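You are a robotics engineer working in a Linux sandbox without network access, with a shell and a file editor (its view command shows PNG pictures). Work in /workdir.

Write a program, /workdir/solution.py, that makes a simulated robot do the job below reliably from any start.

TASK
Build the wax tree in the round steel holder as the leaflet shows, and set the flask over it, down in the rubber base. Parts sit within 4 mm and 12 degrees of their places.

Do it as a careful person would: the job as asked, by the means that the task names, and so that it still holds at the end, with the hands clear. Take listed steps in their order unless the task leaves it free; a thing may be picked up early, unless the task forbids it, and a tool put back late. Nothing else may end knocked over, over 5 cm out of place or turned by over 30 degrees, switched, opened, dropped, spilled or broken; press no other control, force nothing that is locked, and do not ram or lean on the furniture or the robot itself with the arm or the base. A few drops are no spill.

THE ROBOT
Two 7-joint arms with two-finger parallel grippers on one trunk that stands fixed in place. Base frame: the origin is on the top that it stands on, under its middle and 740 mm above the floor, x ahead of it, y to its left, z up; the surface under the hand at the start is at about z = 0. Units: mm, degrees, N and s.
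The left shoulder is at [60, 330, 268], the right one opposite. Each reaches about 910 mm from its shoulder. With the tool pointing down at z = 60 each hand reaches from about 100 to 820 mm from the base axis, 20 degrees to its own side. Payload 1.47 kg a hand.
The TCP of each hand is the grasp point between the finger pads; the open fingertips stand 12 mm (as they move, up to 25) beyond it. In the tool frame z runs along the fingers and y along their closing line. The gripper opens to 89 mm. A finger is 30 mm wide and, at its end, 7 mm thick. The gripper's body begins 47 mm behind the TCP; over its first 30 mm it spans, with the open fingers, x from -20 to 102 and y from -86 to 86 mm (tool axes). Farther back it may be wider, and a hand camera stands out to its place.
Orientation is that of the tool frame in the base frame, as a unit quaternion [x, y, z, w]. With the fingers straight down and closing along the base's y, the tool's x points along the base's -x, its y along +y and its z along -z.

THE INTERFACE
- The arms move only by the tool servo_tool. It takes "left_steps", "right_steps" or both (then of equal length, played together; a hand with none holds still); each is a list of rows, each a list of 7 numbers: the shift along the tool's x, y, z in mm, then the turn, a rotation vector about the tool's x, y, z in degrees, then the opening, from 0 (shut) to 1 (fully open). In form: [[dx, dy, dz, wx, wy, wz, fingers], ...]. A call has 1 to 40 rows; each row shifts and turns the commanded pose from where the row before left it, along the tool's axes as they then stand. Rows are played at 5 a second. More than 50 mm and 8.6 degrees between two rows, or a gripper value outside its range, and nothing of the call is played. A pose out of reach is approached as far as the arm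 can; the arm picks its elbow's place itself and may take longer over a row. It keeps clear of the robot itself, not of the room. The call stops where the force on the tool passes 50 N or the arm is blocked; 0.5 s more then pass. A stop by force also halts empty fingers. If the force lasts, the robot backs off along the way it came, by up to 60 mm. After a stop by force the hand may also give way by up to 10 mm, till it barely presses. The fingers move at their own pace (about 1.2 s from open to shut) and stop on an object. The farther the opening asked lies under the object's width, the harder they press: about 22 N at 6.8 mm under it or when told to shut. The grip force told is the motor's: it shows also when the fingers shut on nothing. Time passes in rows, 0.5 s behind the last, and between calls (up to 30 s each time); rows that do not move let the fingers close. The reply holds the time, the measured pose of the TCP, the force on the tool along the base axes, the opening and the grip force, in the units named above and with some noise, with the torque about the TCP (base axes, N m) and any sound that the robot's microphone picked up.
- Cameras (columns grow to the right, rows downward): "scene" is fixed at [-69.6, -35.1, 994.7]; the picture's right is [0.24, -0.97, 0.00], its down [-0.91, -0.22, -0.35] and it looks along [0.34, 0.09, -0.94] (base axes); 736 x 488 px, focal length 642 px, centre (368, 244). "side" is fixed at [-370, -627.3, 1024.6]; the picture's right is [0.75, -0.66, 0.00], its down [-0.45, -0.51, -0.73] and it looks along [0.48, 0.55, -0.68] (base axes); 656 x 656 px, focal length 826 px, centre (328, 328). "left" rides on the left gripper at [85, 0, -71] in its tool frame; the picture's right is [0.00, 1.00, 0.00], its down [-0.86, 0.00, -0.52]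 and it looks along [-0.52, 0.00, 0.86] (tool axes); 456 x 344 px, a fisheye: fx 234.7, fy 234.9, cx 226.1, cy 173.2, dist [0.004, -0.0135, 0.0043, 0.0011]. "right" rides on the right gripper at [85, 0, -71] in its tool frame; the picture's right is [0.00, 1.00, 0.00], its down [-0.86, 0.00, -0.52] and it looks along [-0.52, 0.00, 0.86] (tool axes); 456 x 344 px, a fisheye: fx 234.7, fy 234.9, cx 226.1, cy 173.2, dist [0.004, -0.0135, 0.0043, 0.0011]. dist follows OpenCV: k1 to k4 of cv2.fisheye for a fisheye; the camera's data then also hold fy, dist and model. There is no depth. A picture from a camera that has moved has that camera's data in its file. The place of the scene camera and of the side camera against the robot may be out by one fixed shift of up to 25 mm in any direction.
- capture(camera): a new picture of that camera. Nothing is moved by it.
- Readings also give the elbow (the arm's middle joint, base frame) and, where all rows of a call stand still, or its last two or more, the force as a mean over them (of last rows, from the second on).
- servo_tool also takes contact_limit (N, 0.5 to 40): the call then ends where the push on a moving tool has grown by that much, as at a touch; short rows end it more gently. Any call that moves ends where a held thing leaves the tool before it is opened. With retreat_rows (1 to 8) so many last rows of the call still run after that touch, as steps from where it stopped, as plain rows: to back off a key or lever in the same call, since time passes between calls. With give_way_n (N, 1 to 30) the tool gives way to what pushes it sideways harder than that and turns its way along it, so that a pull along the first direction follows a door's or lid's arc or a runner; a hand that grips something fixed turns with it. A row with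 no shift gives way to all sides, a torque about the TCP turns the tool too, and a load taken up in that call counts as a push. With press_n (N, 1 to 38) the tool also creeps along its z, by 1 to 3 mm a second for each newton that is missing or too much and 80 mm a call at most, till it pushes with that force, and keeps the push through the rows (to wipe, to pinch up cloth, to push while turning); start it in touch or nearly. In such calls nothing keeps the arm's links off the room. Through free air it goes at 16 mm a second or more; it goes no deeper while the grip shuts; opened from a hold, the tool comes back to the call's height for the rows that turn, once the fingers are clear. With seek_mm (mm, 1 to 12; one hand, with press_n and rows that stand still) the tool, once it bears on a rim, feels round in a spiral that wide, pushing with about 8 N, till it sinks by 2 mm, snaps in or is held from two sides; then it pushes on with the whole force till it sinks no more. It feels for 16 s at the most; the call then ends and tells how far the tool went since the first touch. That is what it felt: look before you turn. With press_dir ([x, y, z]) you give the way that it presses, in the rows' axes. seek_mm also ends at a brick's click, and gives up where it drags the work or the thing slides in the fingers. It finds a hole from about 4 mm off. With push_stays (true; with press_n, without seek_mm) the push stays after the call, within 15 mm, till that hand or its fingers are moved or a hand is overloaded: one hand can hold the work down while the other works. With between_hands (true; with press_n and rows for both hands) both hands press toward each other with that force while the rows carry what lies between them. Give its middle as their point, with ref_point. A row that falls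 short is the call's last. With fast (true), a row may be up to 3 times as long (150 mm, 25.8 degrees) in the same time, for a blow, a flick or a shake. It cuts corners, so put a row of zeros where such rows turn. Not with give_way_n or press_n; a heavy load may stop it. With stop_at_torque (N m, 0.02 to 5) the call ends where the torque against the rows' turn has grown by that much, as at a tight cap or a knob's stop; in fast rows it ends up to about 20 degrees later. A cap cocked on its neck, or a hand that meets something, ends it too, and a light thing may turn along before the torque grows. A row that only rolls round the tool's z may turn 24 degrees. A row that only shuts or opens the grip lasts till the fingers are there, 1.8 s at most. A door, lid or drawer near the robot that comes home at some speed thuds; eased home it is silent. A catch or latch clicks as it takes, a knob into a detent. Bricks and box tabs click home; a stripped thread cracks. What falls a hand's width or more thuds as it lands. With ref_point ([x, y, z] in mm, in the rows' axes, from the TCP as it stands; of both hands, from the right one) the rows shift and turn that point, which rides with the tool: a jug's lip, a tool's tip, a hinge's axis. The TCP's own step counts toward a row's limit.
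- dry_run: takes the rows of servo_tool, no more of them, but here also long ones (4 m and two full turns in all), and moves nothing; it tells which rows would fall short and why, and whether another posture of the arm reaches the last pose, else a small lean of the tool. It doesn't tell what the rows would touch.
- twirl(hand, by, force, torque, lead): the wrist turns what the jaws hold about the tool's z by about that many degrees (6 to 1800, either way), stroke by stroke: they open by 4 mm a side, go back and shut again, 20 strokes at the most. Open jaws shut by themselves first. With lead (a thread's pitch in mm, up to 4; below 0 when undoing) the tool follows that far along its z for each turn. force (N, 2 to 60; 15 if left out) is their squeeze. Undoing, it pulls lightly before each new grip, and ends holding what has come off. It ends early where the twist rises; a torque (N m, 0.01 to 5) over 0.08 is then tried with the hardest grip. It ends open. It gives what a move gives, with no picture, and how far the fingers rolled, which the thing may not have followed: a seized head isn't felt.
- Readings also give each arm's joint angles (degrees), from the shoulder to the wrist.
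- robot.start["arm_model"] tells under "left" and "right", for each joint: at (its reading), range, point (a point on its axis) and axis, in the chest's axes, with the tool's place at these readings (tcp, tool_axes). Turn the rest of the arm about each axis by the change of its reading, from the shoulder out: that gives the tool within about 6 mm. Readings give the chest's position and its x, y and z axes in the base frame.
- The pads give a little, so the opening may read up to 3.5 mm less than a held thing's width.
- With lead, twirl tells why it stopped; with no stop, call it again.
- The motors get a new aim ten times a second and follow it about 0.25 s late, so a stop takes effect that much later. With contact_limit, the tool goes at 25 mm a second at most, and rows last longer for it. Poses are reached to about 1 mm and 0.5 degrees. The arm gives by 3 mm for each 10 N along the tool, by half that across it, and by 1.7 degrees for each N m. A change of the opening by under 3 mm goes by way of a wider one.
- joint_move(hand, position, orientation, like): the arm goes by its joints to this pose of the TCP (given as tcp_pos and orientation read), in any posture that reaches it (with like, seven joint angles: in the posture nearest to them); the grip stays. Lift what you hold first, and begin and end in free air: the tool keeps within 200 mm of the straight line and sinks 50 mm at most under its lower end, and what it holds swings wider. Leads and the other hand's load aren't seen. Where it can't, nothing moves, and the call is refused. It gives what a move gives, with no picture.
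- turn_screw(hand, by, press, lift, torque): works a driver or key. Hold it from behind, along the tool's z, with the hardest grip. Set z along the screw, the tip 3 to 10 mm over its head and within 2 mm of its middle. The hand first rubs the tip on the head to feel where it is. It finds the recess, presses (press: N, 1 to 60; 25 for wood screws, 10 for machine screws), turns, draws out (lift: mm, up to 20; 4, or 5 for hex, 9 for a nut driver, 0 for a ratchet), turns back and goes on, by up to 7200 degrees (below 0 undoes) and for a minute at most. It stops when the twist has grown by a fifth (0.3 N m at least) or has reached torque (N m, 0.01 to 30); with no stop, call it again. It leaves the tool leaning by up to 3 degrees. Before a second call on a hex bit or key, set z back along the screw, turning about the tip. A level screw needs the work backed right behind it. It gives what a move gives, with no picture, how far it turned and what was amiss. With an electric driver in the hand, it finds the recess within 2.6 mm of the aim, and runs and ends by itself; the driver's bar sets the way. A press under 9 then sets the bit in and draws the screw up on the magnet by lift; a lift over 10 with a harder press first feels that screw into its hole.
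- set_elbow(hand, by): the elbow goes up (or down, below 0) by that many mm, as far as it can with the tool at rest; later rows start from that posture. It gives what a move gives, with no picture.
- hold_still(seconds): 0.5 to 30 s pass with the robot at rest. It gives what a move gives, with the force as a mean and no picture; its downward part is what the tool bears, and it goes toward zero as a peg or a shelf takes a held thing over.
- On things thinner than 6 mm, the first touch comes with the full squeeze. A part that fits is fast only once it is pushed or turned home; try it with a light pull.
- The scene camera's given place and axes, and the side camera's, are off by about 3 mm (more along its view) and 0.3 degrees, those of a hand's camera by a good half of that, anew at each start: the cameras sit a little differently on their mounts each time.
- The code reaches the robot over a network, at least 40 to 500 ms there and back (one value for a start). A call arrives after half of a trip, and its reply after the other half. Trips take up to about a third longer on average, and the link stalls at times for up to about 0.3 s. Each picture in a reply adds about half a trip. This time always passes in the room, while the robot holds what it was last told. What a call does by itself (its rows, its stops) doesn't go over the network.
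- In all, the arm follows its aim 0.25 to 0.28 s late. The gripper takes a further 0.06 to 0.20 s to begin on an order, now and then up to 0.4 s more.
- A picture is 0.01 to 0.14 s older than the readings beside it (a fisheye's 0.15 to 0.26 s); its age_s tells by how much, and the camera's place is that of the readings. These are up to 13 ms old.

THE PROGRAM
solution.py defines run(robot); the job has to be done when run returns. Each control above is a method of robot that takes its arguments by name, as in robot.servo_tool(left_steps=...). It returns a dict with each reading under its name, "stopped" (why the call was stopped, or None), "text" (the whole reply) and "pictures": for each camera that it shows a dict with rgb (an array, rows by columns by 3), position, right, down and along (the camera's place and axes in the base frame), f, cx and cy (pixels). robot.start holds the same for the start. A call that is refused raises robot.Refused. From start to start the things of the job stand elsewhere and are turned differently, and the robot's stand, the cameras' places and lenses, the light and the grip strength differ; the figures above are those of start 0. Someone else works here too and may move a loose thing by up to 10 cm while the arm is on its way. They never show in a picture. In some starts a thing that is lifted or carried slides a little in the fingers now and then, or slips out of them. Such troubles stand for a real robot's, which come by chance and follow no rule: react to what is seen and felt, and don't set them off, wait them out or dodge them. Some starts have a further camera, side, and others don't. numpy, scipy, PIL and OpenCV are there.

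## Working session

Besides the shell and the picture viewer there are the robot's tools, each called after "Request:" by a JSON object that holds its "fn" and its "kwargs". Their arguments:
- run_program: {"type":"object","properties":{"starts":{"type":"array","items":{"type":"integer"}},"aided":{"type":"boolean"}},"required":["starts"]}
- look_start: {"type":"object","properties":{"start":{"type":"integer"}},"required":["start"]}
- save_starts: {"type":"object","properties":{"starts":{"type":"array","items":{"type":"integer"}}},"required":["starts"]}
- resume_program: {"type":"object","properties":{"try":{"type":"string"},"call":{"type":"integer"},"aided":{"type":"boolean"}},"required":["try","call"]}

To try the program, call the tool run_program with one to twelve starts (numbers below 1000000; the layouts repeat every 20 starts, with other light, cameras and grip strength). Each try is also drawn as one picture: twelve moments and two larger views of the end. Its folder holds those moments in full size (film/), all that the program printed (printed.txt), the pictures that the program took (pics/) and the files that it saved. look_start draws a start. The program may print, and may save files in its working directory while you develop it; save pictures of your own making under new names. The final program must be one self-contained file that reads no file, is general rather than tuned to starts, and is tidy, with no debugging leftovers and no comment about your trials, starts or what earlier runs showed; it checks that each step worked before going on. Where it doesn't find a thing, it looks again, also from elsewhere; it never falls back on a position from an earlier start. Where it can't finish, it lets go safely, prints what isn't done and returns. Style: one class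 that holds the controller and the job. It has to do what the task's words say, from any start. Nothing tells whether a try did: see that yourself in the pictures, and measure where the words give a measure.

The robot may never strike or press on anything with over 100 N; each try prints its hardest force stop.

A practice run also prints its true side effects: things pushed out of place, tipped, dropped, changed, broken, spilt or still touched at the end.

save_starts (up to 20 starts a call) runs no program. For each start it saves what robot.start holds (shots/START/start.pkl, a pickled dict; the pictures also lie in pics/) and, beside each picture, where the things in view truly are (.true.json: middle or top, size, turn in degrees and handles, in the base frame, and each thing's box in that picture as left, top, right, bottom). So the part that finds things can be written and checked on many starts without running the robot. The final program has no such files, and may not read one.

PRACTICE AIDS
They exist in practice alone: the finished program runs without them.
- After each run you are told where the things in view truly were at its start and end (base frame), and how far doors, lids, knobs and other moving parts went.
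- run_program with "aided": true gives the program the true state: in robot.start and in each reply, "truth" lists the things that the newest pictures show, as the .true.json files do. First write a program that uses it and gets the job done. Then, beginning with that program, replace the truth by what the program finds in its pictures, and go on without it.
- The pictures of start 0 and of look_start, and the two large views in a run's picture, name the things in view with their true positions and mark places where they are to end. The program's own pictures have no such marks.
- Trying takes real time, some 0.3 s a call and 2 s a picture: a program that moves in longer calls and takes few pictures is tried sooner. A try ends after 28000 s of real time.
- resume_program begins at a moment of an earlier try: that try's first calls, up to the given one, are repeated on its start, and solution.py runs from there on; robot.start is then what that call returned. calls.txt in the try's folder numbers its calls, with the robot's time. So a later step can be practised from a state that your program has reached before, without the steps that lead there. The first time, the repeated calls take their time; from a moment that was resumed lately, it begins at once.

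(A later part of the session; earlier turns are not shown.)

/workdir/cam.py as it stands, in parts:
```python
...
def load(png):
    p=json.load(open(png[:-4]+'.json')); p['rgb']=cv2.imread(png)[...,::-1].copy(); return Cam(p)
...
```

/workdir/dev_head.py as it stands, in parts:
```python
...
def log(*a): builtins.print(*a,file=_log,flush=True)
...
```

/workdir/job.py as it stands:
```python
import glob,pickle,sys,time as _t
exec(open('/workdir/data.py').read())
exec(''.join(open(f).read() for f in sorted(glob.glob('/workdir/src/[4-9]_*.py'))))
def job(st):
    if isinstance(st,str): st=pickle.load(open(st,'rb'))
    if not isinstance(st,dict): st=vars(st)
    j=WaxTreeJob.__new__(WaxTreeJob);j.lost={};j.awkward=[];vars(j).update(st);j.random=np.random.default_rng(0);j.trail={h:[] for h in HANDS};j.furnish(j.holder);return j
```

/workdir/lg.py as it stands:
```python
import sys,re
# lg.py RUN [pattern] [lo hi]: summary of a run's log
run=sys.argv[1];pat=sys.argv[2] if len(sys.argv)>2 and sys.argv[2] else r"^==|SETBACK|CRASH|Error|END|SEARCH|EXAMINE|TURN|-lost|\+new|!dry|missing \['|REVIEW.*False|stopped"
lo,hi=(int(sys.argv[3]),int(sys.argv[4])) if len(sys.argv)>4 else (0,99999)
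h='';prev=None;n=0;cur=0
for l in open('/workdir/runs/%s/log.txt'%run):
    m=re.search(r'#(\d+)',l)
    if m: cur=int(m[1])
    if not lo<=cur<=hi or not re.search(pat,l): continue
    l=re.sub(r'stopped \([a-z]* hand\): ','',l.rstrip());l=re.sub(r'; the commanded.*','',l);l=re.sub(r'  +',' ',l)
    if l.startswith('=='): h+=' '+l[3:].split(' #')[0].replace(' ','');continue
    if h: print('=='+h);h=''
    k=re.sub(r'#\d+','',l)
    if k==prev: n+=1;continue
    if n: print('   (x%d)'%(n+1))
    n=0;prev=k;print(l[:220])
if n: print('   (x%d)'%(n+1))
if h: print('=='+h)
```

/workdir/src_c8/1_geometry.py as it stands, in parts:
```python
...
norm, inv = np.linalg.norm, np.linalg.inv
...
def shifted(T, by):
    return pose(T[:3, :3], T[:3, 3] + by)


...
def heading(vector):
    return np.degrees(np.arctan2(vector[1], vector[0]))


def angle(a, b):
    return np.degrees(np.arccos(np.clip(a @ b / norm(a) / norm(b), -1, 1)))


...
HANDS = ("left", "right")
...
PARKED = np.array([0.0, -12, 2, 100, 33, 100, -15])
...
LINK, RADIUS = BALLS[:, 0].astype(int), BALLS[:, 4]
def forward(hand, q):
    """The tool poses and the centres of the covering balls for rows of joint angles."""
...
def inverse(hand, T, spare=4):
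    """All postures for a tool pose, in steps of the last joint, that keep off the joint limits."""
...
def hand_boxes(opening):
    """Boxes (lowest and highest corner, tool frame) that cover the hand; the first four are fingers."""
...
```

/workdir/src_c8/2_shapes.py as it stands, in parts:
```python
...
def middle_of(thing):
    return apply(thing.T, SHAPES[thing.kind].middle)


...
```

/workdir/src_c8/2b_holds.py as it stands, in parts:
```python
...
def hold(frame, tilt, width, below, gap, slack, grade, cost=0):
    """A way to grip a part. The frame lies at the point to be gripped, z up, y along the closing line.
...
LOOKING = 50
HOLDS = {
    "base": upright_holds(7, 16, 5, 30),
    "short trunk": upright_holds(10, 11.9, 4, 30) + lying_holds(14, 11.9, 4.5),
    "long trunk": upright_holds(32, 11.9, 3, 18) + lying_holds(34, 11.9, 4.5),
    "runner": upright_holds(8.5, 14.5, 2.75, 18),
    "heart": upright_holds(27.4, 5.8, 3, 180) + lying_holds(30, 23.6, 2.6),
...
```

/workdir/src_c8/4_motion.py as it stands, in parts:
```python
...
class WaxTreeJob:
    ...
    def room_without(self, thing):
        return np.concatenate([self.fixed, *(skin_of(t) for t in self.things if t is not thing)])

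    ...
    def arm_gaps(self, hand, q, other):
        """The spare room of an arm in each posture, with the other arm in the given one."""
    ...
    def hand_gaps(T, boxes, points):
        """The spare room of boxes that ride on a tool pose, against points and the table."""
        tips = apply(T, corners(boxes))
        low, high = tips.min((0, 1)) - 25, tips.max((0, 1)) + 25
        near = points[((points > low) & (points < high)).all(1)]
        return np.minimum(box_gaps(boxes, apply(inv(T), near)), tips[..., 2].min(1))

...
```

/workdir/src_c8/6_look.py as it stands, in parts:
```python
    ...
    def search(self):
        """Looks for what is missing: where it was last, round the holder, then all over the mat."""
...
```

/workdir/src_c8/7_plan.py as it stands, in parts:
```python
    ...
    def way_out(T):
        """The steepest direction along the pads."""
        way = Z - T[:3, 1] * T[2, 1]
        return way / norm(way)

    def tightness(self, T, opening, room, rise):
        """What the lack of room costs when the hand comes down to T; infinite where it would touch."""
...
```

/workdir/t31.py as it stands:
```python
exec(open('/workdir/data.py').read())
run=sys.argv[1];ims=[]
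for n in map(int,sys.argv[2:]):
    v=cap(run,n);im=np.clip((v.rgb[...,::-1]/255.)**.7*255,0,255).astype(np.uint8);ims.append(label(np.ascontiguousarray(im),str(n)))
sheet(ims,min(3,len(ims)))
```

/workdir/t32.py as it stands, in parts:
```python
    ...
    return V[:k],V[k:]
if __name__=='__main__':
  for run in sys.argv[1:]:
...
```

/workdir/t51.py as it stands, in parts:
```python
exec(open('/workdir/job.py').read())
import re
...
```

```bash
cd /workdir && for s in 12 18; do echo "--- $s"; python lg.py 023_start$s | head -70; done
```

```text
--- 12
== rubberbase
EXAMINE #75 signet[376. 93.2 8.5] y137 t105 s0.92L
 +new #85 signet[375.1 93.8 5.5] y140 t113 s0.91L
== shorttrunk
 #144 260s joint l [375.1 67.1 97.9] F [-0.4 -0.3 0.2] w 0.0 [-33 4 72 139 -6 40 -77] !DEV like [-42 13 89 139 -19 42 -58] the held thing left the tool
SETBACK #144 short trunk the left arm was stopped on its way
SEARCH #146 ['short trunk']
 +new #156 short trunk[429.6 170.7 6. ] y20 t90 s0.97
EXAMINE #156 short trunk[429.6 170.7 6. ] y20 t90 s0.97
 +new #165 short trunk[429.3 171.3 6. ] y21 t90 s0.98
SETBACK #165 short trunk there is no way to grip the short trunk
EXAMINE #166 short trunk[429.3 171.3 6. ] y21 t90 s0.98
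 +new #175 short trunk[429.5 171.4 6. ] y21 t90 s0.98
SETBACK #175 short trunk there is no way to grip the short trunk
EXAMINE #176 short trunk[429.5 171.4 6. ] y21 t90 s0.98
 +new #185 short trunk[429.3 171.1 6. ] y20 t90 s0.98
SETBACK #185 short trunk there is no way to grip the short trunk
EXAMINE #186 short trunk[429.3 171.1 6. ] y20 t90 s0.98
 +new #195 short trunk[429.3 171.4 6. ] y21 t90 s0.98
SETBACK #195 short trunk there is no way to grip the short trunk
EXAMINE #196 short trunk[429.3 171.4 6. ] y21 t90 s0.98
 +new #205 short trunk[429.4 171.2 6. ] y21 t90 s0.98
SETBACK #205 short trunk there is no way to grip the short trunk
EXAMINE #206 short trunk[429.4 171.2 6. ] y21 t90 s0.98
 +new #215 short trunk[429.3 171.4 6. ] y20 t90 s0.98
SETBACK #215 short trunk there is no way to grip the short trunk
EXAMINE #216 short trunk[429.3 171.4 6. ] y20 t90 s0.98
 +new #225 short trunk[429.3 171.2 6. ] y21 t90 s0.98
SETBACK #225 short trunk there is no way to grip the short trunk
EXAMINE #226 short trunk[429.3 171.2 6. ] y21 t90 s0.98
 +new #235 short trunk[429.3 171.3 6. ] y21 t90 s0.98
SETBACK #235 short trunk there is no way to grip the short trunk
EXAMINE #236 short trunk[429.3 171.3 6. ] y21 t90 s0.98
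 +new #245 short trunk[429.4 171.4 6. ] y21 t90 s0.98
SETBACK #245 short trunk there is no way to grip the short trunk
EXAMINE #246 short trunk[429.4 171.4 6. ] y21 t90 s0.98
 +new #255 short trunk[429.4 171.2 6. ] y21 t90 s0.98
SETBACK #255 short trunk there is no way to grip the short trunk
EXAMINE #256 short trunk[429.4 171.2 6. ] y21 t90 s0.98
 +new #265 short trunk[429.3 171.3 6. ] y21 t90 s0.98
SETBACK #265 short trunk there is no way to grip the short trunk
EXAMINE #266 short trunk[429.3 171.3 6. ] y21 t90 s0.98
 +new #275 short trunk[429.4 171.2 6. ] y21 t90 s0.98
SETBACK #275 short trunk there is no way to grip the short trunk
EXAMINE #276 short trunk[429.4 171.2 6. ] y21 t90 s0.98
 +new #285 short trunk[429.3 171.3 5.9] y21 t90 s0.98
SETBACK #285 short trunk there is no way to grip the short trunk
EXAMINE #286 short trunk[429.3 171.3 5.9] y21 t90 s0.98
 +new #295 short trunk[429.5 171.3 6. ] y21 t90 s0.98
SETBACK #295 short trunk there is no way to grip the short trunk
EXAMINE #296 short trunk[429.5 171.3 6. ] y21 t90 s0.98
 +new #305 short trunk[429.4 171.3 5.9] y21 t90 s0.98
SETBACK #305 short trunk there is no way to grip the short trunk
EXAMINE #306 short trunk[429.4 171.3 5.9] y21 t90 s0.98
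 +new #315 short trunk[429.4 171.4 6. ] y22 t90 s0.98
SETBACK #315 short trunk there is no way to grip the short trunk
EXAMINE #316 short trunk[429.4 171.4 6. ] y22 t90 s0.98
 +new #325 short trunk[429.4 171.4 6. ] y22 t90 s0.98
SETBACK #325 short trunk there is no way to grip the short trunk
EXAMINE #326 short trunk[429.4 171.4 6. ] y22 t90 s0.98
 +new #335 short trunk[429.2 171.1 6. ] y21 t90 s0.98
SETBACK #335 short trunk there is no way to grip the short trunk
EXAMINE #336 short trunk[429.2 171.1 6. ] y21 t90 s0.98
 +new #345 short trunk[429.3 171.3 6. ] y21 t90 s0.98
SETBACK #345 short trunk there is no way to grip the short trunk
EXAMINE #346 short trunk[429.3 171.3 6. ] y21 t90 s0.98
 +new #355 short trunk[429.5 171.3 6. ] y21 t90 s0.98
SETBACK #355 short trunk there is no way to grip the short trunk
EXAMINE #356 short trunk[429.5 171.3 6. ] y21 t90 s0.98
 +new #365 short trunk[429.2 171.4 6. ] y20 t90 s0.98
--- 18
== rubberbase
EXAMINE #81 signet[297.4 -52.3 10.8] y30 t93 s0.94L
 +new #90 signet[297. -52.1 10.5] y30 t93 s0.92L
SETBACK #97 rubber base there is no room to grip the signet
== shorttrunk
 #166 305s servo l [338. -75.6 44.9] F [ 0.5 -0.3 0.2] w 11.6 L20.0 stopped in row 3 (left hand): the force on the tool passed its limit at 50 N (the readings are from after the stop)
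== lowerrunner signet1
 -lost #232 signet[93.9 89.1 4.2] y43 t85 s0.61
 +new #232 signet[107.9 80.7 27. ] y18 t0 s0.76
SETBACK #274 signet 1 the signet 1 is not in its place
 +new #279 signet[101.7 86.9 8.5] y-83 t108 s0.72L
SETBACK #279 signet 1 there is no room to grip the signet
EXAMINE #280 signet[101.7 86.9 8.5] y-83 t108 s0.72L
 -lost #289 signet[106.3 80.9 27. ] y7 t0 s0.60
 +new #289 signet[100.5 87.5 9.5] y-98 t110 s0.90L
 -lost #293 long trunk[249.7 -99.5 22.5] y2 t0 s0.96
 +new #293 long trunk[341.9 -47.3 31.5] y1 t0 s0.81
 #309 570s joint l [148.3 143.8 102.4] F [-0.3 -0.4 -0.5] w 23.0 [102 -28 4 172 -42 66 -32] the arm was blocked
SETBACK #309 signet 1 the left arm was stopped on its way
SETBACK #319 signet 1 the signet did not go in
 #330 606s joint l [146.8 155.8 96.4] F [ 0.5 -0.2 0.1] w 23.0 [102 -25 3 170 -39 68 -32] the arm was blocked
SETBACK #330 signet 1 the left arm was stopped on its way
 #332 610s joint l [129.7 141.2 98.3] F [-0.7 -0.1 0.4] w 23.0 [108 -28 4 172 -42 66 -34] the arm was blocked
SETBACK #332 signet 1 the left arm was stopped on its way
 #334 613s joint l [127.6 139.6 98.2] F [ 0. -0.3 -0.4] w 23.0 [109 -27 4 172 -42 66 -35] the arm was blocked (upper arm on something outside)
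SETBACK #334 signet 1 the left arm was stopped on its way
 #336 626s joint l [133.9 135.9 112.9] F [0.1 0.3 0.1] w 23.0 [105 -28 2 169 -38 69 -34] the arm was blocked (upper arm on something outside)
SETBACK #336 signet 1 the left arm was stopped on its way
 #376 726s joint r [238.2 33.6 111.1] F [-0.3 0. 0.6] w 0.0 [-12 19 66 130 10 56 25] !DEV like [-11 23 81 130 7 44 92] the held thing left the tool
SETBACK #376 signet 1 the right arm was stopped on its way
SEARCH #378 ['signet']
 -lost #390 long trunk[340.9 -46.2 31.5] y-2 t0 s0.60
 +new #390 long trunk[249.6 -98.8 22.5] y-1 t0 s0.93
 +new #390 signet[293. 111.5 4.2] y-89 t85 s0.90
 still missing ['signet']
EXAMINE #445 signet[302.4 83.4 4.4] y-159 t86 s0.84L
 +new #455 signet[301. 85.2 4.2] y-161 t85 s0.90
SETBACK #462 signet 1 the left arm refused a move
SETBACK #558 signet 1 the signet did not go in
   (x5)
SETBACK #674 signet 1 there is no place for the signet
   (x6)
END 1360s #685 cpu 321
```

```bash
cd /workdir && cat > t52.py <<'E'
exec(open('/workdir/job.py').read())
import re,os
for d in sorted(glob.glob('runs/0[12]*')):
    f=d+'/log.txt'
    if not os.path.exists(f): continue
    st=sorted(glob.glob(d+'/state*.pkl'))
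    if not st: continue
    try: hold=pickle.load(open(st[-1],'rb'))['holder']
    except Exception: continue
    for l in open(f):
        if 'blocked' in l and 'joint' in l:
            m=re.search(r'joint (.) .* w [\d.]+ \[([^\]]*)\]',l);h={'l':'left','r':'right'}[m[1]];q=np.array(m[2].split(),float)
            C=forward(h,q)[1][0];k=np.argsort(-(C[:,1]+RADIUS))[:3]
            print(d[5:],l.split()[0],h,q.astype(int),'holder',hold[:2].round(),[(int(a),*C[a].round().astype(int).tolist(),round(C[a,1]+RADIUS[a]-hold[1])) for a in k],l[l.find('blocked')+7:].strip()[:30])
E
OMP_NUM_THREADS=1 python t52.py; python lg.py 023_start5 . 238 250;  python lg.py 023_start18 . 300 338
```

```text
017_start14 #460 left [ 26 -31  -1 136  20  54  20] holder [337. -70.] [(12, 3, 459, 545, 575), (13, 22, 451, 620, 567), (14, 72, 383, 600, 498)] (forearm on something outside)
019_start5 #177 right [ 21 -33  86  37 -37 123  16] holder [240. -69.] [(30, -197, -59, 824, 33), (28, -134, -81, 727, 24), (27, -209, -94, 736, 13)] (arm near the robot's body); t
019_start8 #808 left [129 -65 -15 173 -12  81  16] holder [337.  30.] [(11, 224, 511, 437, 529), (10, 195, 487, 392, 505), (12, 298, 464, 417, 480)] (upper arm on something outsid
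019_start8 #813 left [126 -64 -17 170 -12  82  17] holder [337.  30.] [(11, 214, 516, 441, 534), (10, 187, 491, 396, 509), (12, 291, 475, 418, 491)] ; the commanded pose is now th
023_start18 #309 left [102 -28   4 172 -42  66 -32] holder [337. -70.] [(11, 76, 421, 551, 538), (10, 77, 418, 492, 536), (9, 78, 413, 427, 531)] ; the commanded pose is now th
023_start18 #330 left [102 -25   3 170 -39  68 -32] holder [337. -70.] [(10, 75, 406, 496, 524), (11, 73, 406, 555, 524), (9, 76, 404, 431, 522)] ; the commanded pose is now th
023_start18 #332 left [108 -28   4 172 -42  66 -34] holder [337. -70.] [(11, 85, 418, 551, 536), (10, 86, 416, 492, 534), (9, 86, 410, 427, 528)] ; the commanded pose is now th
023_start18 #334 left [109 -27   4 172 -42  66 -35] holder [337. -70.] [(11, 85, 413, 553, 531), (10, 86, 412, 494, 530), (9, 87, 407, 428, 525)] (upper arm on something outsid
023_start18 #336 left [105 -28   2 169 -38  69 -34] holder [337. -70.] [(11, 82, 419, 551, 537), (10, 82, 417, 492, 535), (9, 82, 412, 427, 530)] (upper arm on something outsid
023_start3 #375 left [ 25 -38  16 153  -7  38  76] holder [337. -70.] [(12, -19, 446, 545, 562), (13, 0, 416, 613, 532), (10, -59, 378, 473, 496)] (forearm on something outside)
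023_start3 #424 left [ 30 -36  16 156 -14  35  84] holder [337. -70.] [(12, 0, 448, 549, 564), (13, 21, 413, 614, 529), (10, -48, 384, 477, 502)] (forearm on something outside)
023_start3 #473 left [ 50 -29  10 155 -36  53 127] holder [337. -70.] [(12, 67, 445, 557, 561), (13, 87, 403, 619, 519), (10, -4, 399, 490, 517)] (forearm on something outside)
023_start5 #246 left [ 62 -31  32 167 -12  76 -27] holder [237. -70.] [(11, -17, 417, 542, 535), (10, -1, 416, 485, 534), (12, 69, 416, 567, 532)] (upper arm on something outsid
 #238 384s servo r [236.1 -71.3 92.5] F [ 0.5 -0.7 0.3] w 26.2 L
 #239 386s servo r [236.2 -71.2 92.7] F [0. 0.8 0.5] w 50.1 L
 #241 capture right
 REFIT #241 rubber base [ 0.4 -1.4] yaw -0.1 -> -0.7 agree 0.55
 CONFIRM #241 rubber base ['0.98']
== shorttrunk
PICK #241 left short trunk[ 4. 200. 13.5] y0 t0 s0.93 tilt 38 cost 93 hold 76 seat
 #242 394s servo l [424.5 176.4 440.2] F [ 0.2 0.4 -0.5] w 49.8 L
 #243 406s joint l [134.4 227.4 164.4] F [-0.2 -0.1 -0.1] w 49.8 [ 25 -17 7 152 12 97 -26]
 #244 407s joint l [114.8 220.2 124.2] F [-0.2 -1.3 0.6] w 49.8 [ 56 -24 27 160 -2 84 -31]
 #245 409s joint l [150.8 232.1 116.9] F [-0.2 0.2 0.5] w 49.8 [ 63 -34 31 169 -11 77 -28]
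 #246 410s joint l [147.9 218. 115.7] F [-0.5 -0.5 -0.1] w 49.8 [ 62 -31 32 167 -12 76 -27] !DEV like [ 82 -27 46 165 -6 72 -25] the arm was blocked (upper arm on something outside)
SETBACK #246 short trunk the left arm was stopped on its way
PICK #247 left short trunk[ 4. 200. 13.5] y0 t0 s0.93 tilt 38 cost 116 hold 76 seat
 #248 418s joint l [134.8 227.4 165. ] F [ 0. -0.2 0.3] w 49.8 [ 26 -17 7 152 11 97 -26]
 #249 420s joint l [ 6. 196.4 94.4] F [-0.2 0.4 0.2] w 49.8 [ 84 -23 3 165 18 73 16]
 #300 553s joint l [454.9 -63.6 455.6] F [-0.7 0. 0. ] w 23.0 [36 -4 4 95 15 62 55]
 #302 capture left
 #303 capture right
 #304 558s joint l [454.8 -63.8 455.8] F [ 0. -0.6 -0.3] w 23.0 [ 34 -4 6 95 15 62 145]
 #306 capture left
 #307 capture right
 GAUGE #307 4 signet agree 0.66 dfoot [0.1 0.6 0.3] drot [-1.4 0.2 0.4]
 #308 568s joint l [211.2 209.1 100.2] F [0.5 0.2 0. ] w 23.0 [ 78 -25 4 170 -39 69 -34]
 #309 570s joint l [148.3 143.8 102.4] F [-0.3 -0.4 -0.5] w 23.0 [102 -28 4 172 -42 66 -32] the arm was blocked
SETBACK #309 signet 1 the left arm was stopped on its way
 #311 574s joint l [210.8 209.7 100.4] F [0.1 0. 0.8] w 23.0 [ 80 -26 2 171 -39 69 -33]
 #312 576s joint l [180.6 169.6 143.8] F [ 0. -0.5 -0.3] w 23.0 [ 33 -11 -3 148 19 85 21]
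 #313 577s joint l [180.6 170.3 98.6] F [ 0.4 -0.1 0.4] w 23.0 [ 33 -5 -3 151 20 77 18]
 INSERT #313 rack left yaw -90 lean 45
 #315 capture left
 GAUGE #315 1 signet agree 0.73 dfoot [-1. -0. 0.9] drot [1. 3.1 0.3]
 slid 0.19
 RACKSHIFT [ 0.5 -0.8 0. ]
 #317 582s servo l [181.1 171.4 57.1] F [-0.7 0.8 -0.5] w 23.0 L4 TOUCH
 #318 584s servo l [181.1 170.2 56.4] F [-1.1 0.2 0.1] w 23.0 L3.0 TOUCH
 #319 586s servo l [181.4 170.1 111.6] F [-0.7 0.4 0.5] w 23.0 L
SETBACK #319 signet 1 the signet did not go in
 #321 590s joint l [454.6 -64.2 456.4] F [-1. -0.4 -0.4] w 23.0 [33 -4 7 95 15 62 55]
 #323 capture left
 #324 capture right
 #325 595s joint l [454.6 -63.7 456.2] F [0.4 0.7 0.4] w 23.0 [ 32 -4 8 95 16 62 145]
 #327 capture left
 #328 capture right
 GAUGE #328 4 signet agree 0.70 dfoot [ 0.2 -0.1 0.5] drot [0.4 0.1 0.1]
 #329 604s joint l [160.5 251.3 99.8] F [-0.4 1. 0.5] w 23.0 [ 78 -26 3 169 -22 77 -26]
 #330 606s joint l [146.8 155.8 96.4] F [ 0.5 -0.2 0.1] w 23.0 [102 -25 3 170 -39 68 -32] the arm was blocked
SETBACK #330 signet 1 the left arm was stopped on its way
 #332 610s joint l [129.7 141.2 98.3] F [-0.7 -0.1 0.4] w 23.0 [108 -28 4 172 -42 66 -34] the arm was blocked
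SETBACK #332 signet 1 the left arm was stopped on its way
 #334 613s joint l [127.6 139.6 98.2] F [ 0. -0.3 -0.4] w 23.0 [109 -27 4 172 -42 66 -35] the arm was blocked (upper arm on something outside)
SETBACK #334 signet 1 the left arm was stopped on its way
 #336 626s joint l [133.9 135.9 112.9] F [0.1 0.3 0.1] w 23.0 [105 -28 2 169 -38 69 -34] the arm was blocked (upper arm on something outside)
SETBACK #336 signet 1 the left arm was stopped on its way
 !REFUSED joint_move it found no way there; nothing moved
 #338 646s joint l [256.3 292.5 163.6] F [0.4 0.6 0. ] w 23.0 [ 85 -16 0 172 -50 94 -20]
```

```bash
cd /workdir && cat > t53.py <<'E'
exec(open('/workdir/job.py').read())
import re,os
rows=[]
for d in sorted(glob.glob('runs/0[12]*')):
    f=d+'/log.txt'
    if not os.path.exists(f): continue
    st=sorted(glob.glob(d+'/state*.pkl'))
    if not st: continue
    try: hold=pickle.load(open(st[-1],'rb'))['holder']
    except Exception: continue
    for l in open(f):
        m=re.search(r'joint (l) .* w [\d.]+ \[([^\]]*)\]',l)
        if m:
            q=np.array(m[2].split(),float)
            C=forward('left',q)[1][0];y=C[:,1]+RADIUS-hold[1]
            rows.append((y[8:12].max(),y[5:8].max(),y[12:].max(),'BLOCK' if 'blocked' in l else '',d[5:],l.split()[0],q.astype(int)))
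rows.sort(key=lambda r:-r[0])
for r in rows[:45]: print('%.0f %.0f %.0f'%r[:3],*r[3:])
print()
rows.sort(key=lambda r:-r[2])
for r in rows[:14]: print('%.0f %.0f %.0f'%r[:3],*r[3:])
E
OMP_NUM_THREADS=1 python t53.py
```

```text
549 466 547  023_start5 #245 [ 63 -34  31 169 -11  77 -28]
544 473 519  023_start11 #789 [ 94 -39  13 171   2  74 -13]
543 453 544  023_start4 #801 [-53  37 134 143 -39  68  88]
540 433 527  023_start4 #388 [ -34   57  118  129  -33  136 -161]
538 515 512 BLOCK 023_start18 #309 [102 -28   4 172 -42  66 -32]
537 518 509 BLOCK 023_start18 #336 [105 -28   2 169 -38  69 -34]
537 475 489  019_start8 #812 [126 -64 -12 173  -9  80  14]
536 522 501 BLOCK 023_start18 #332 [108 -28   4 172 -42  66 -34]
536 472 489  019_start8 #800 [124 -61  -8 173  -6  78   4]
536 472 489  019_start8 #807 [124 -61  -8 173  -6  78   4]
535 441 543  016_start14 #448 [-45  40 120 129   9  19 -38]
535 460 532 BLOCK 023_start5 #246 [ 62 -31  32 167 -12  76 -27]
534 475 491 BLOCK 019_start8 #813 [126 -64 -17 170 -12  82  17]
534 474 545  019_start3 #390 [ 73 -28   9 167 -12  75 -20]
533 448 529  023_start11 #799 [ 78 -38  16 169   6  72 -13]
532 480 546  023_start3 #652 [ 78 -27   2 168 -14  75 -18]
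532 480 544  023_start3 #638 [ 78 -27   3 168 -14  75 -17]
531 521 494 BLOCK 023_start18 #334 [109 -27   4 172 -42  66 -35]
531 450 513  019_start8 #804 [ 105  -50   -8  169    0   74 -153]
530 461 543  023_start16 #1209 [ 64 -29  18 175 -75  29 -63]
529 476 480 BLOCK 019_start8 #808 [129 -65 -15 173 -12  81  16]
529 469 550  023_start3 #584 [ 71 -27   4 163 -11  76 -18]
529 469 550  023_start3 #597 [ 71 -27   4 164 -10  76 -18]
529 469 550  023_start3 #610 [ 71 -27   4 163 -10  76 -18]
529 469 550  023_start3 #623 [ 71 -27   4 163 -11  77 -18]
529 469 550  023_start3 #650 [ 71 -27   4 163 -10  76 -19]
529 469 550  023_start3 #664 [ 71 -27   4 163 -10  76 -18]
528 481 538  023_start18 #311 [ 80 -26   2 171 -39  69 -33]
528 478 539  023_start18 #329 [ 78 -26   3 169 -22  77 -26]
528 444 538  023_start3 #565 [ 50 -34  36 168   2  72 136]
528 444 538  023_start3 #578 [ 50 -34  36 168   2  72 136]
528 444 538  023_start3 #604 [ 50 -34  36 168   2  72 136]
528 444 536  023_start3 #630 [ 50 -34  37 168   2  72 136]
527 441 536  023_start3 #591 [ 48 -35  39 168   4  72 134]
527 441 536  023_start3 #644 [ 48 -35  39 169   4  73 134]
527 441 536  023_start3 #658 [ 48 -35  39 168   4  73 134]
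527 435 491  019_start8 #814 [ 96 -46  24 142   2  86 105]
525 430 540  016_start14 #381 [-37  44 106 152  -1   0 -38]
525 468 546  023_start3 #571 [ 71 -26   4 163 -11  76 -18]
525 461 543  019_start3 #388 [ 66 -27  11 162  -8  78 -21]
525 468 544  023_start3 #636 [ 71 -26   5 163 -10  76 -18]
524 510 498 BLOCK 023_start18 #330 [102 -25   3 170 -39  68 -32]
524 440 532  023_start3 #617 [ 48 -34  39 168   4  72 134]
524 477 533  023_start18 #308 [ 78 -25   4 170 -39  69 -34]
522 421 519  019_start8 #817 [ 86 -46   7 135   2 136  80]

495 401 575 BLOCK 017_start14 #460 [ 26 -31  -1 136  20  54  20]
502 411 564 BLOCK 023_start3 #424 [ 30 -36  16 156 -14  35  84]
496 404 562 BLOCK 023_start3 #375 [ 25 -38  16 153  -7  38  76]
517 437 561 BLOCK 023_start3 #473 [ 50 -29  10 155 -36  53 127]
514 422 557  016_start14 #309 [-35  39  85 158  -4   5 -70]
514 422 556  016_start14 #391 [-35  39  86 159  -3   5 -71]
513 421 556  016_start14 #227 [-35  38  85 159  -5   5 -69]
322 257 555  023_start19 #264 [-16 -70 -91 176 -36  66 -97]
513 422 554  016_start14 #382 [-36  37  87 160  -2   3 -72]
485 399 553  023_start4 #639 [ 26 -28   9 163 -19  80 -21]
477 357 552  019_start8 #921 [ 48 -50  28  89 -56 149  68]
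529 469 550  023_start3 #584 [ 71 -27   4 163 -11  76 -18]
529 469 550  023_start3 #597 [ 71 -27   4 164 -10  76 -18]
529 469 550  023_start3 #610 [ 71 -27   4 163 -10  76 -18]
```

View /workdir/start0/pics/000_side.png

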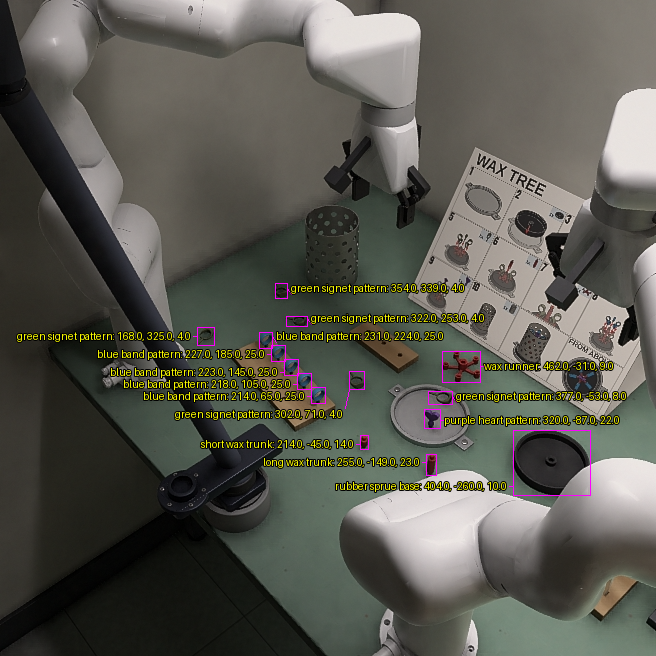

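```bash
cd /workdir && ls runs/023_start18 | grep -v -e cap -e state | head; ls runs/023_start18/film | head -30; ls shots | head -30; ls shots/18/pics; python - <<'E'
import cv2,numpy as np,glob
ims=[]
for s in (18,5,8,3,17,11):
    f=glob.glob('/workdir/shots/%d/pics/*side.png'%s)
    if f:
        im=cv2.imread(f[0]);im=np.clip((im/255.)**.6*255,0,255).astype(np.uint8);cv2.putText(im,str(s),(5,20),0,.7,(0,255,255),2);ims.append(im[:400,:500])
print(len(ims))
while len(ims)%3: ims.append(ims[0]*0)
cv2.imwrite('/workdir/v/l.png',np.vstack([np.hstack(ims[i:i+3]) for i in range(0,len(ims),3)]))
E
```

```text
calls.txt
film
film.png
log.txt
pics
printed.txt
solution.py
00_0s.png
01_41s.png
02_94s.png
03_139s.png
04_209s.png
05_291s.png
06_454s.png
07_644s.png
08_801s.png
09_944s.png
10_1165s.png
11_1360s.png
0
1
10
11
12
13
14
15
16
17
18
19
2
3
4
5
6
7
8
9
000_left.json
000_left.png
000_left.true.json
000_right.json
000_right.png
000_right.true.json
000_scene.json
000_scene.png
000_scene.true.json
000_side.json
000_side.png
000_side.true.json
6
```

View /workdir/v/l.png

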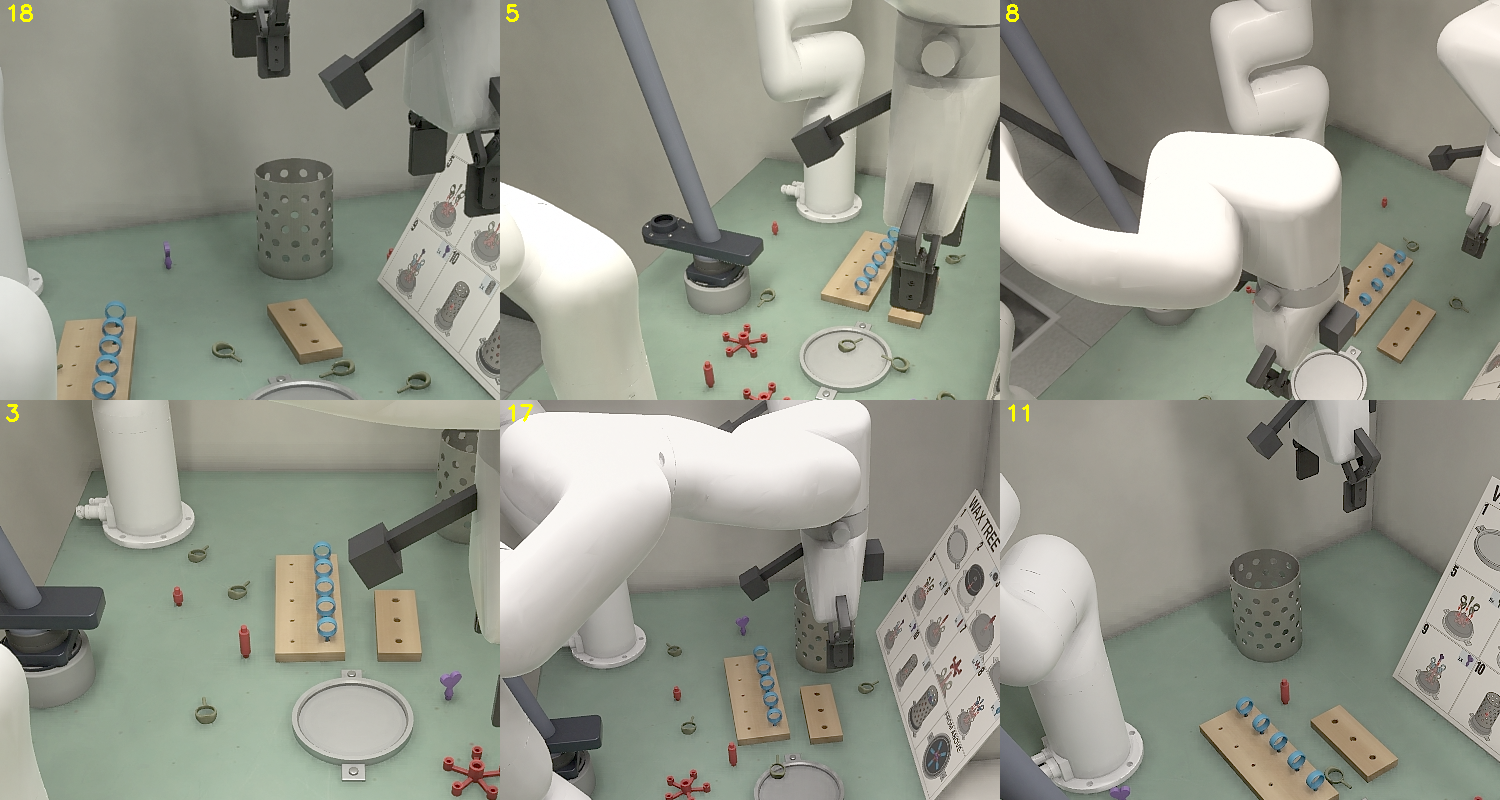

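```bash
cd /workdir && cat > t39.py <<'E'
exec(open('/workdir/job.py').read())
def why(j,h,q):
    C=forward(h,q)[1];arm=(LINK>0)&(LINK<6)
    room=j.tall.query(C[:,arm],distance_upper_bound=120)[0];room=np.minimum(room,C[:,arm,2]-45)-RADIUS[arm]
    i,k=np.nonzero((LINK-LINK[:,None]>2)&(LINK[:,None]<4))
    it=norm(C[:,i]-C[:,k],axis=2)-RADIUS[i]-RADIUS[k]-6*(LINK[i]>0)*(LINK[k]==6)
    g=j.arm_gaps(h,q,PARKED);b=g.argmax()
    return 'gap %.0f room %.0f(%d) self %.0f(%d,%d)'%(g[b],room[b].min()-8,room[b].argmin()+5,it[b].min(),i[it[b].argmin()],k[it[b].argmin()]),q[b].round()
def report(j,th,n=8):
  room=j.room_without(th);out=[];bad=[]
  for g in HOLDS[th.kind]:
    T=th.T@inv(g.grip)
    if T[2,2]>-.35 or abs(T[2,1])>.6: continue
    ti=j.tightness(T,g.opening,room,55)
    d='cost %d grade %d tilt %.0f lean to %.0f cam %.0f'%(g.cost,g.grade,angle(T[:3,2],-Z),heading(-T[:3,2]),heading(T[:3,0]))
    if ti==np.inf:
        gp=j.hand_gaps(T,hand_boxes(g.opening),room);up=j.hand_gaps(shifted(T,55*j.way_out(T)),hand_boxes(LOOKING),room);bad.append((gp.min(),d,'box %d'%gp.argmin(),'up %.1f box %d'%(up.min(),up.argmin())));continue
    for h in HANDS:
        q=inverse(h,T)
        if len(q): out.append((j.arm_gaps(h,q,PARKED).max(),h,d,'tight %.0f'%ti,*why(j,h,q)))
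  out.sort(key=lambda o:-o[0]);bad.sort(key=lambda o:-o[0])
  for o in out[:n]: print(*o[1:])
  for o in bad[:n]: print('  X %.1f'%o[0],*o[1:])
if __name__=='__main__':
  j=job(sys.argv[1]);th=min(j.things,key=lambda t:norm(middle_of(t)[:2]-[float(sys.argv[2]),float(sys.argv[3])]));print(j.holder);report(j,th)
E
export OMP_NUM_THREADS=1; python t39.py runs/023_start12/state0166.pkl 429 171;  python t39.py runs/023_start5/state0579.pkl 75 21; python t31.py 023_start12 159 162 165; ls runs/023_start12/cap01[56]*; ls runs/023_start5/cap0[56]* | head -40 | xargs -n1 basename | tr '\n' ' '
```

```text
[336.94  30.17   0.01]
  X -2.2 cost 50 grade 1 tilt 25 lean to 111 cam 111 box 2 up 58.9 box 2
  X -2.2 cost 50 grade 1 tilt 25 lean to 111 cam -69 box 0 up 58.9 box 0
  X -2.6 cost 47 grade 1 tilt 62 lean to -69 cam 111 box 2 up 47.4 box 10
  X -2.8 cost 40 grade 1 tilt 35 lean to 111 cam 111 box 2 up 50.4 box 12
  X -2.8 cost 40 grade 1 tilt 35 lean to 111 cam -69 box 0 up 58.7 box 0
  X -2.8 cost 40 grade 1 tilt 55 lean to -69 cam 111 box 2 up 56.0 box 5
  X -2.9 cost 40 grade 1 tilt 55 lean to 111 cam -69 box 0 up 58.0 box 0
  X -2.9 cost 40 grade 1 tilt 35 lean to -69 cam 111 box 2 up 58.7 box 2
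[237.1  -69.93   0.01]
  X 2.4 cost 134 grade 0 tilt 33 lean to -2 cam 9 box 0 up -2.5 box 0
  X 2.3 cost 136 grade 0 tilt 58 lean to 3 cam -166 box 10 up 4.8 box 2
  X 2.2 cost 110 grade 0 tilt 45 lean to 1 cam -169 box 12 up 0.7 box 2
  X 1.2 cost 134 grade 0 tilt 29 lean to 50 cam 58 box 0 up -2.2 box 2
  X 0.9 cost 110 grade 0 tilt 49 lean to -42 cam 145 box 12 up -6.9 box 6
  X -0.4 cost 134 grade 0 tilt 33 lean to -2 cam -171 box 12 up -2.8 box 12
  X -0.5 cost 110 grade 0 tilt 41 lean to 52 cam -121 box 12 up -2.2 box 0
  X -0.8 cost 110 grade 0 tilt 42 lean to 47 cam -126 box 0 up -3.1 box 0
runs/023_start12/cap0150.pkl
runs/023_start12/cap0153.pkl
runs/023_start12/cap0156.pkl
runs/023_start12/cap0159.pkl
runs/023_start12/cap0162.pkl
runs/023_start12/cap0165.pkl
runs/023_start12/cap0169.pkl
cap0503.pkl cap0517.pkl cap0518.pkl cap0521.pkl cap0522.pkl cap0525.pkl cap0547.pkl cap0551.pkl cap0563.pkl cap0564.pkl cap0567.pkl cap0573.pkl cap0579.pkl cap0584.pkl cap0588.pkl cap0591.pkl cap0596.pkl cap0602.pkl cap0609.pkl cap0612.pkl cap0615.pkl cap0620.pkl cap0627.pkl cap0630.pkl cap0633.pkl cap0639.pkl cap0645.pkl cap0648.pkl cap0651.pkl cap0655.pkl cap0660.pkl cap0663.pkl cap0667.pkl cap0673.pkl cap0680.pkl cap0683.pkl cap0686.pkl cap0691.pkl cap0697.pkl 
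```

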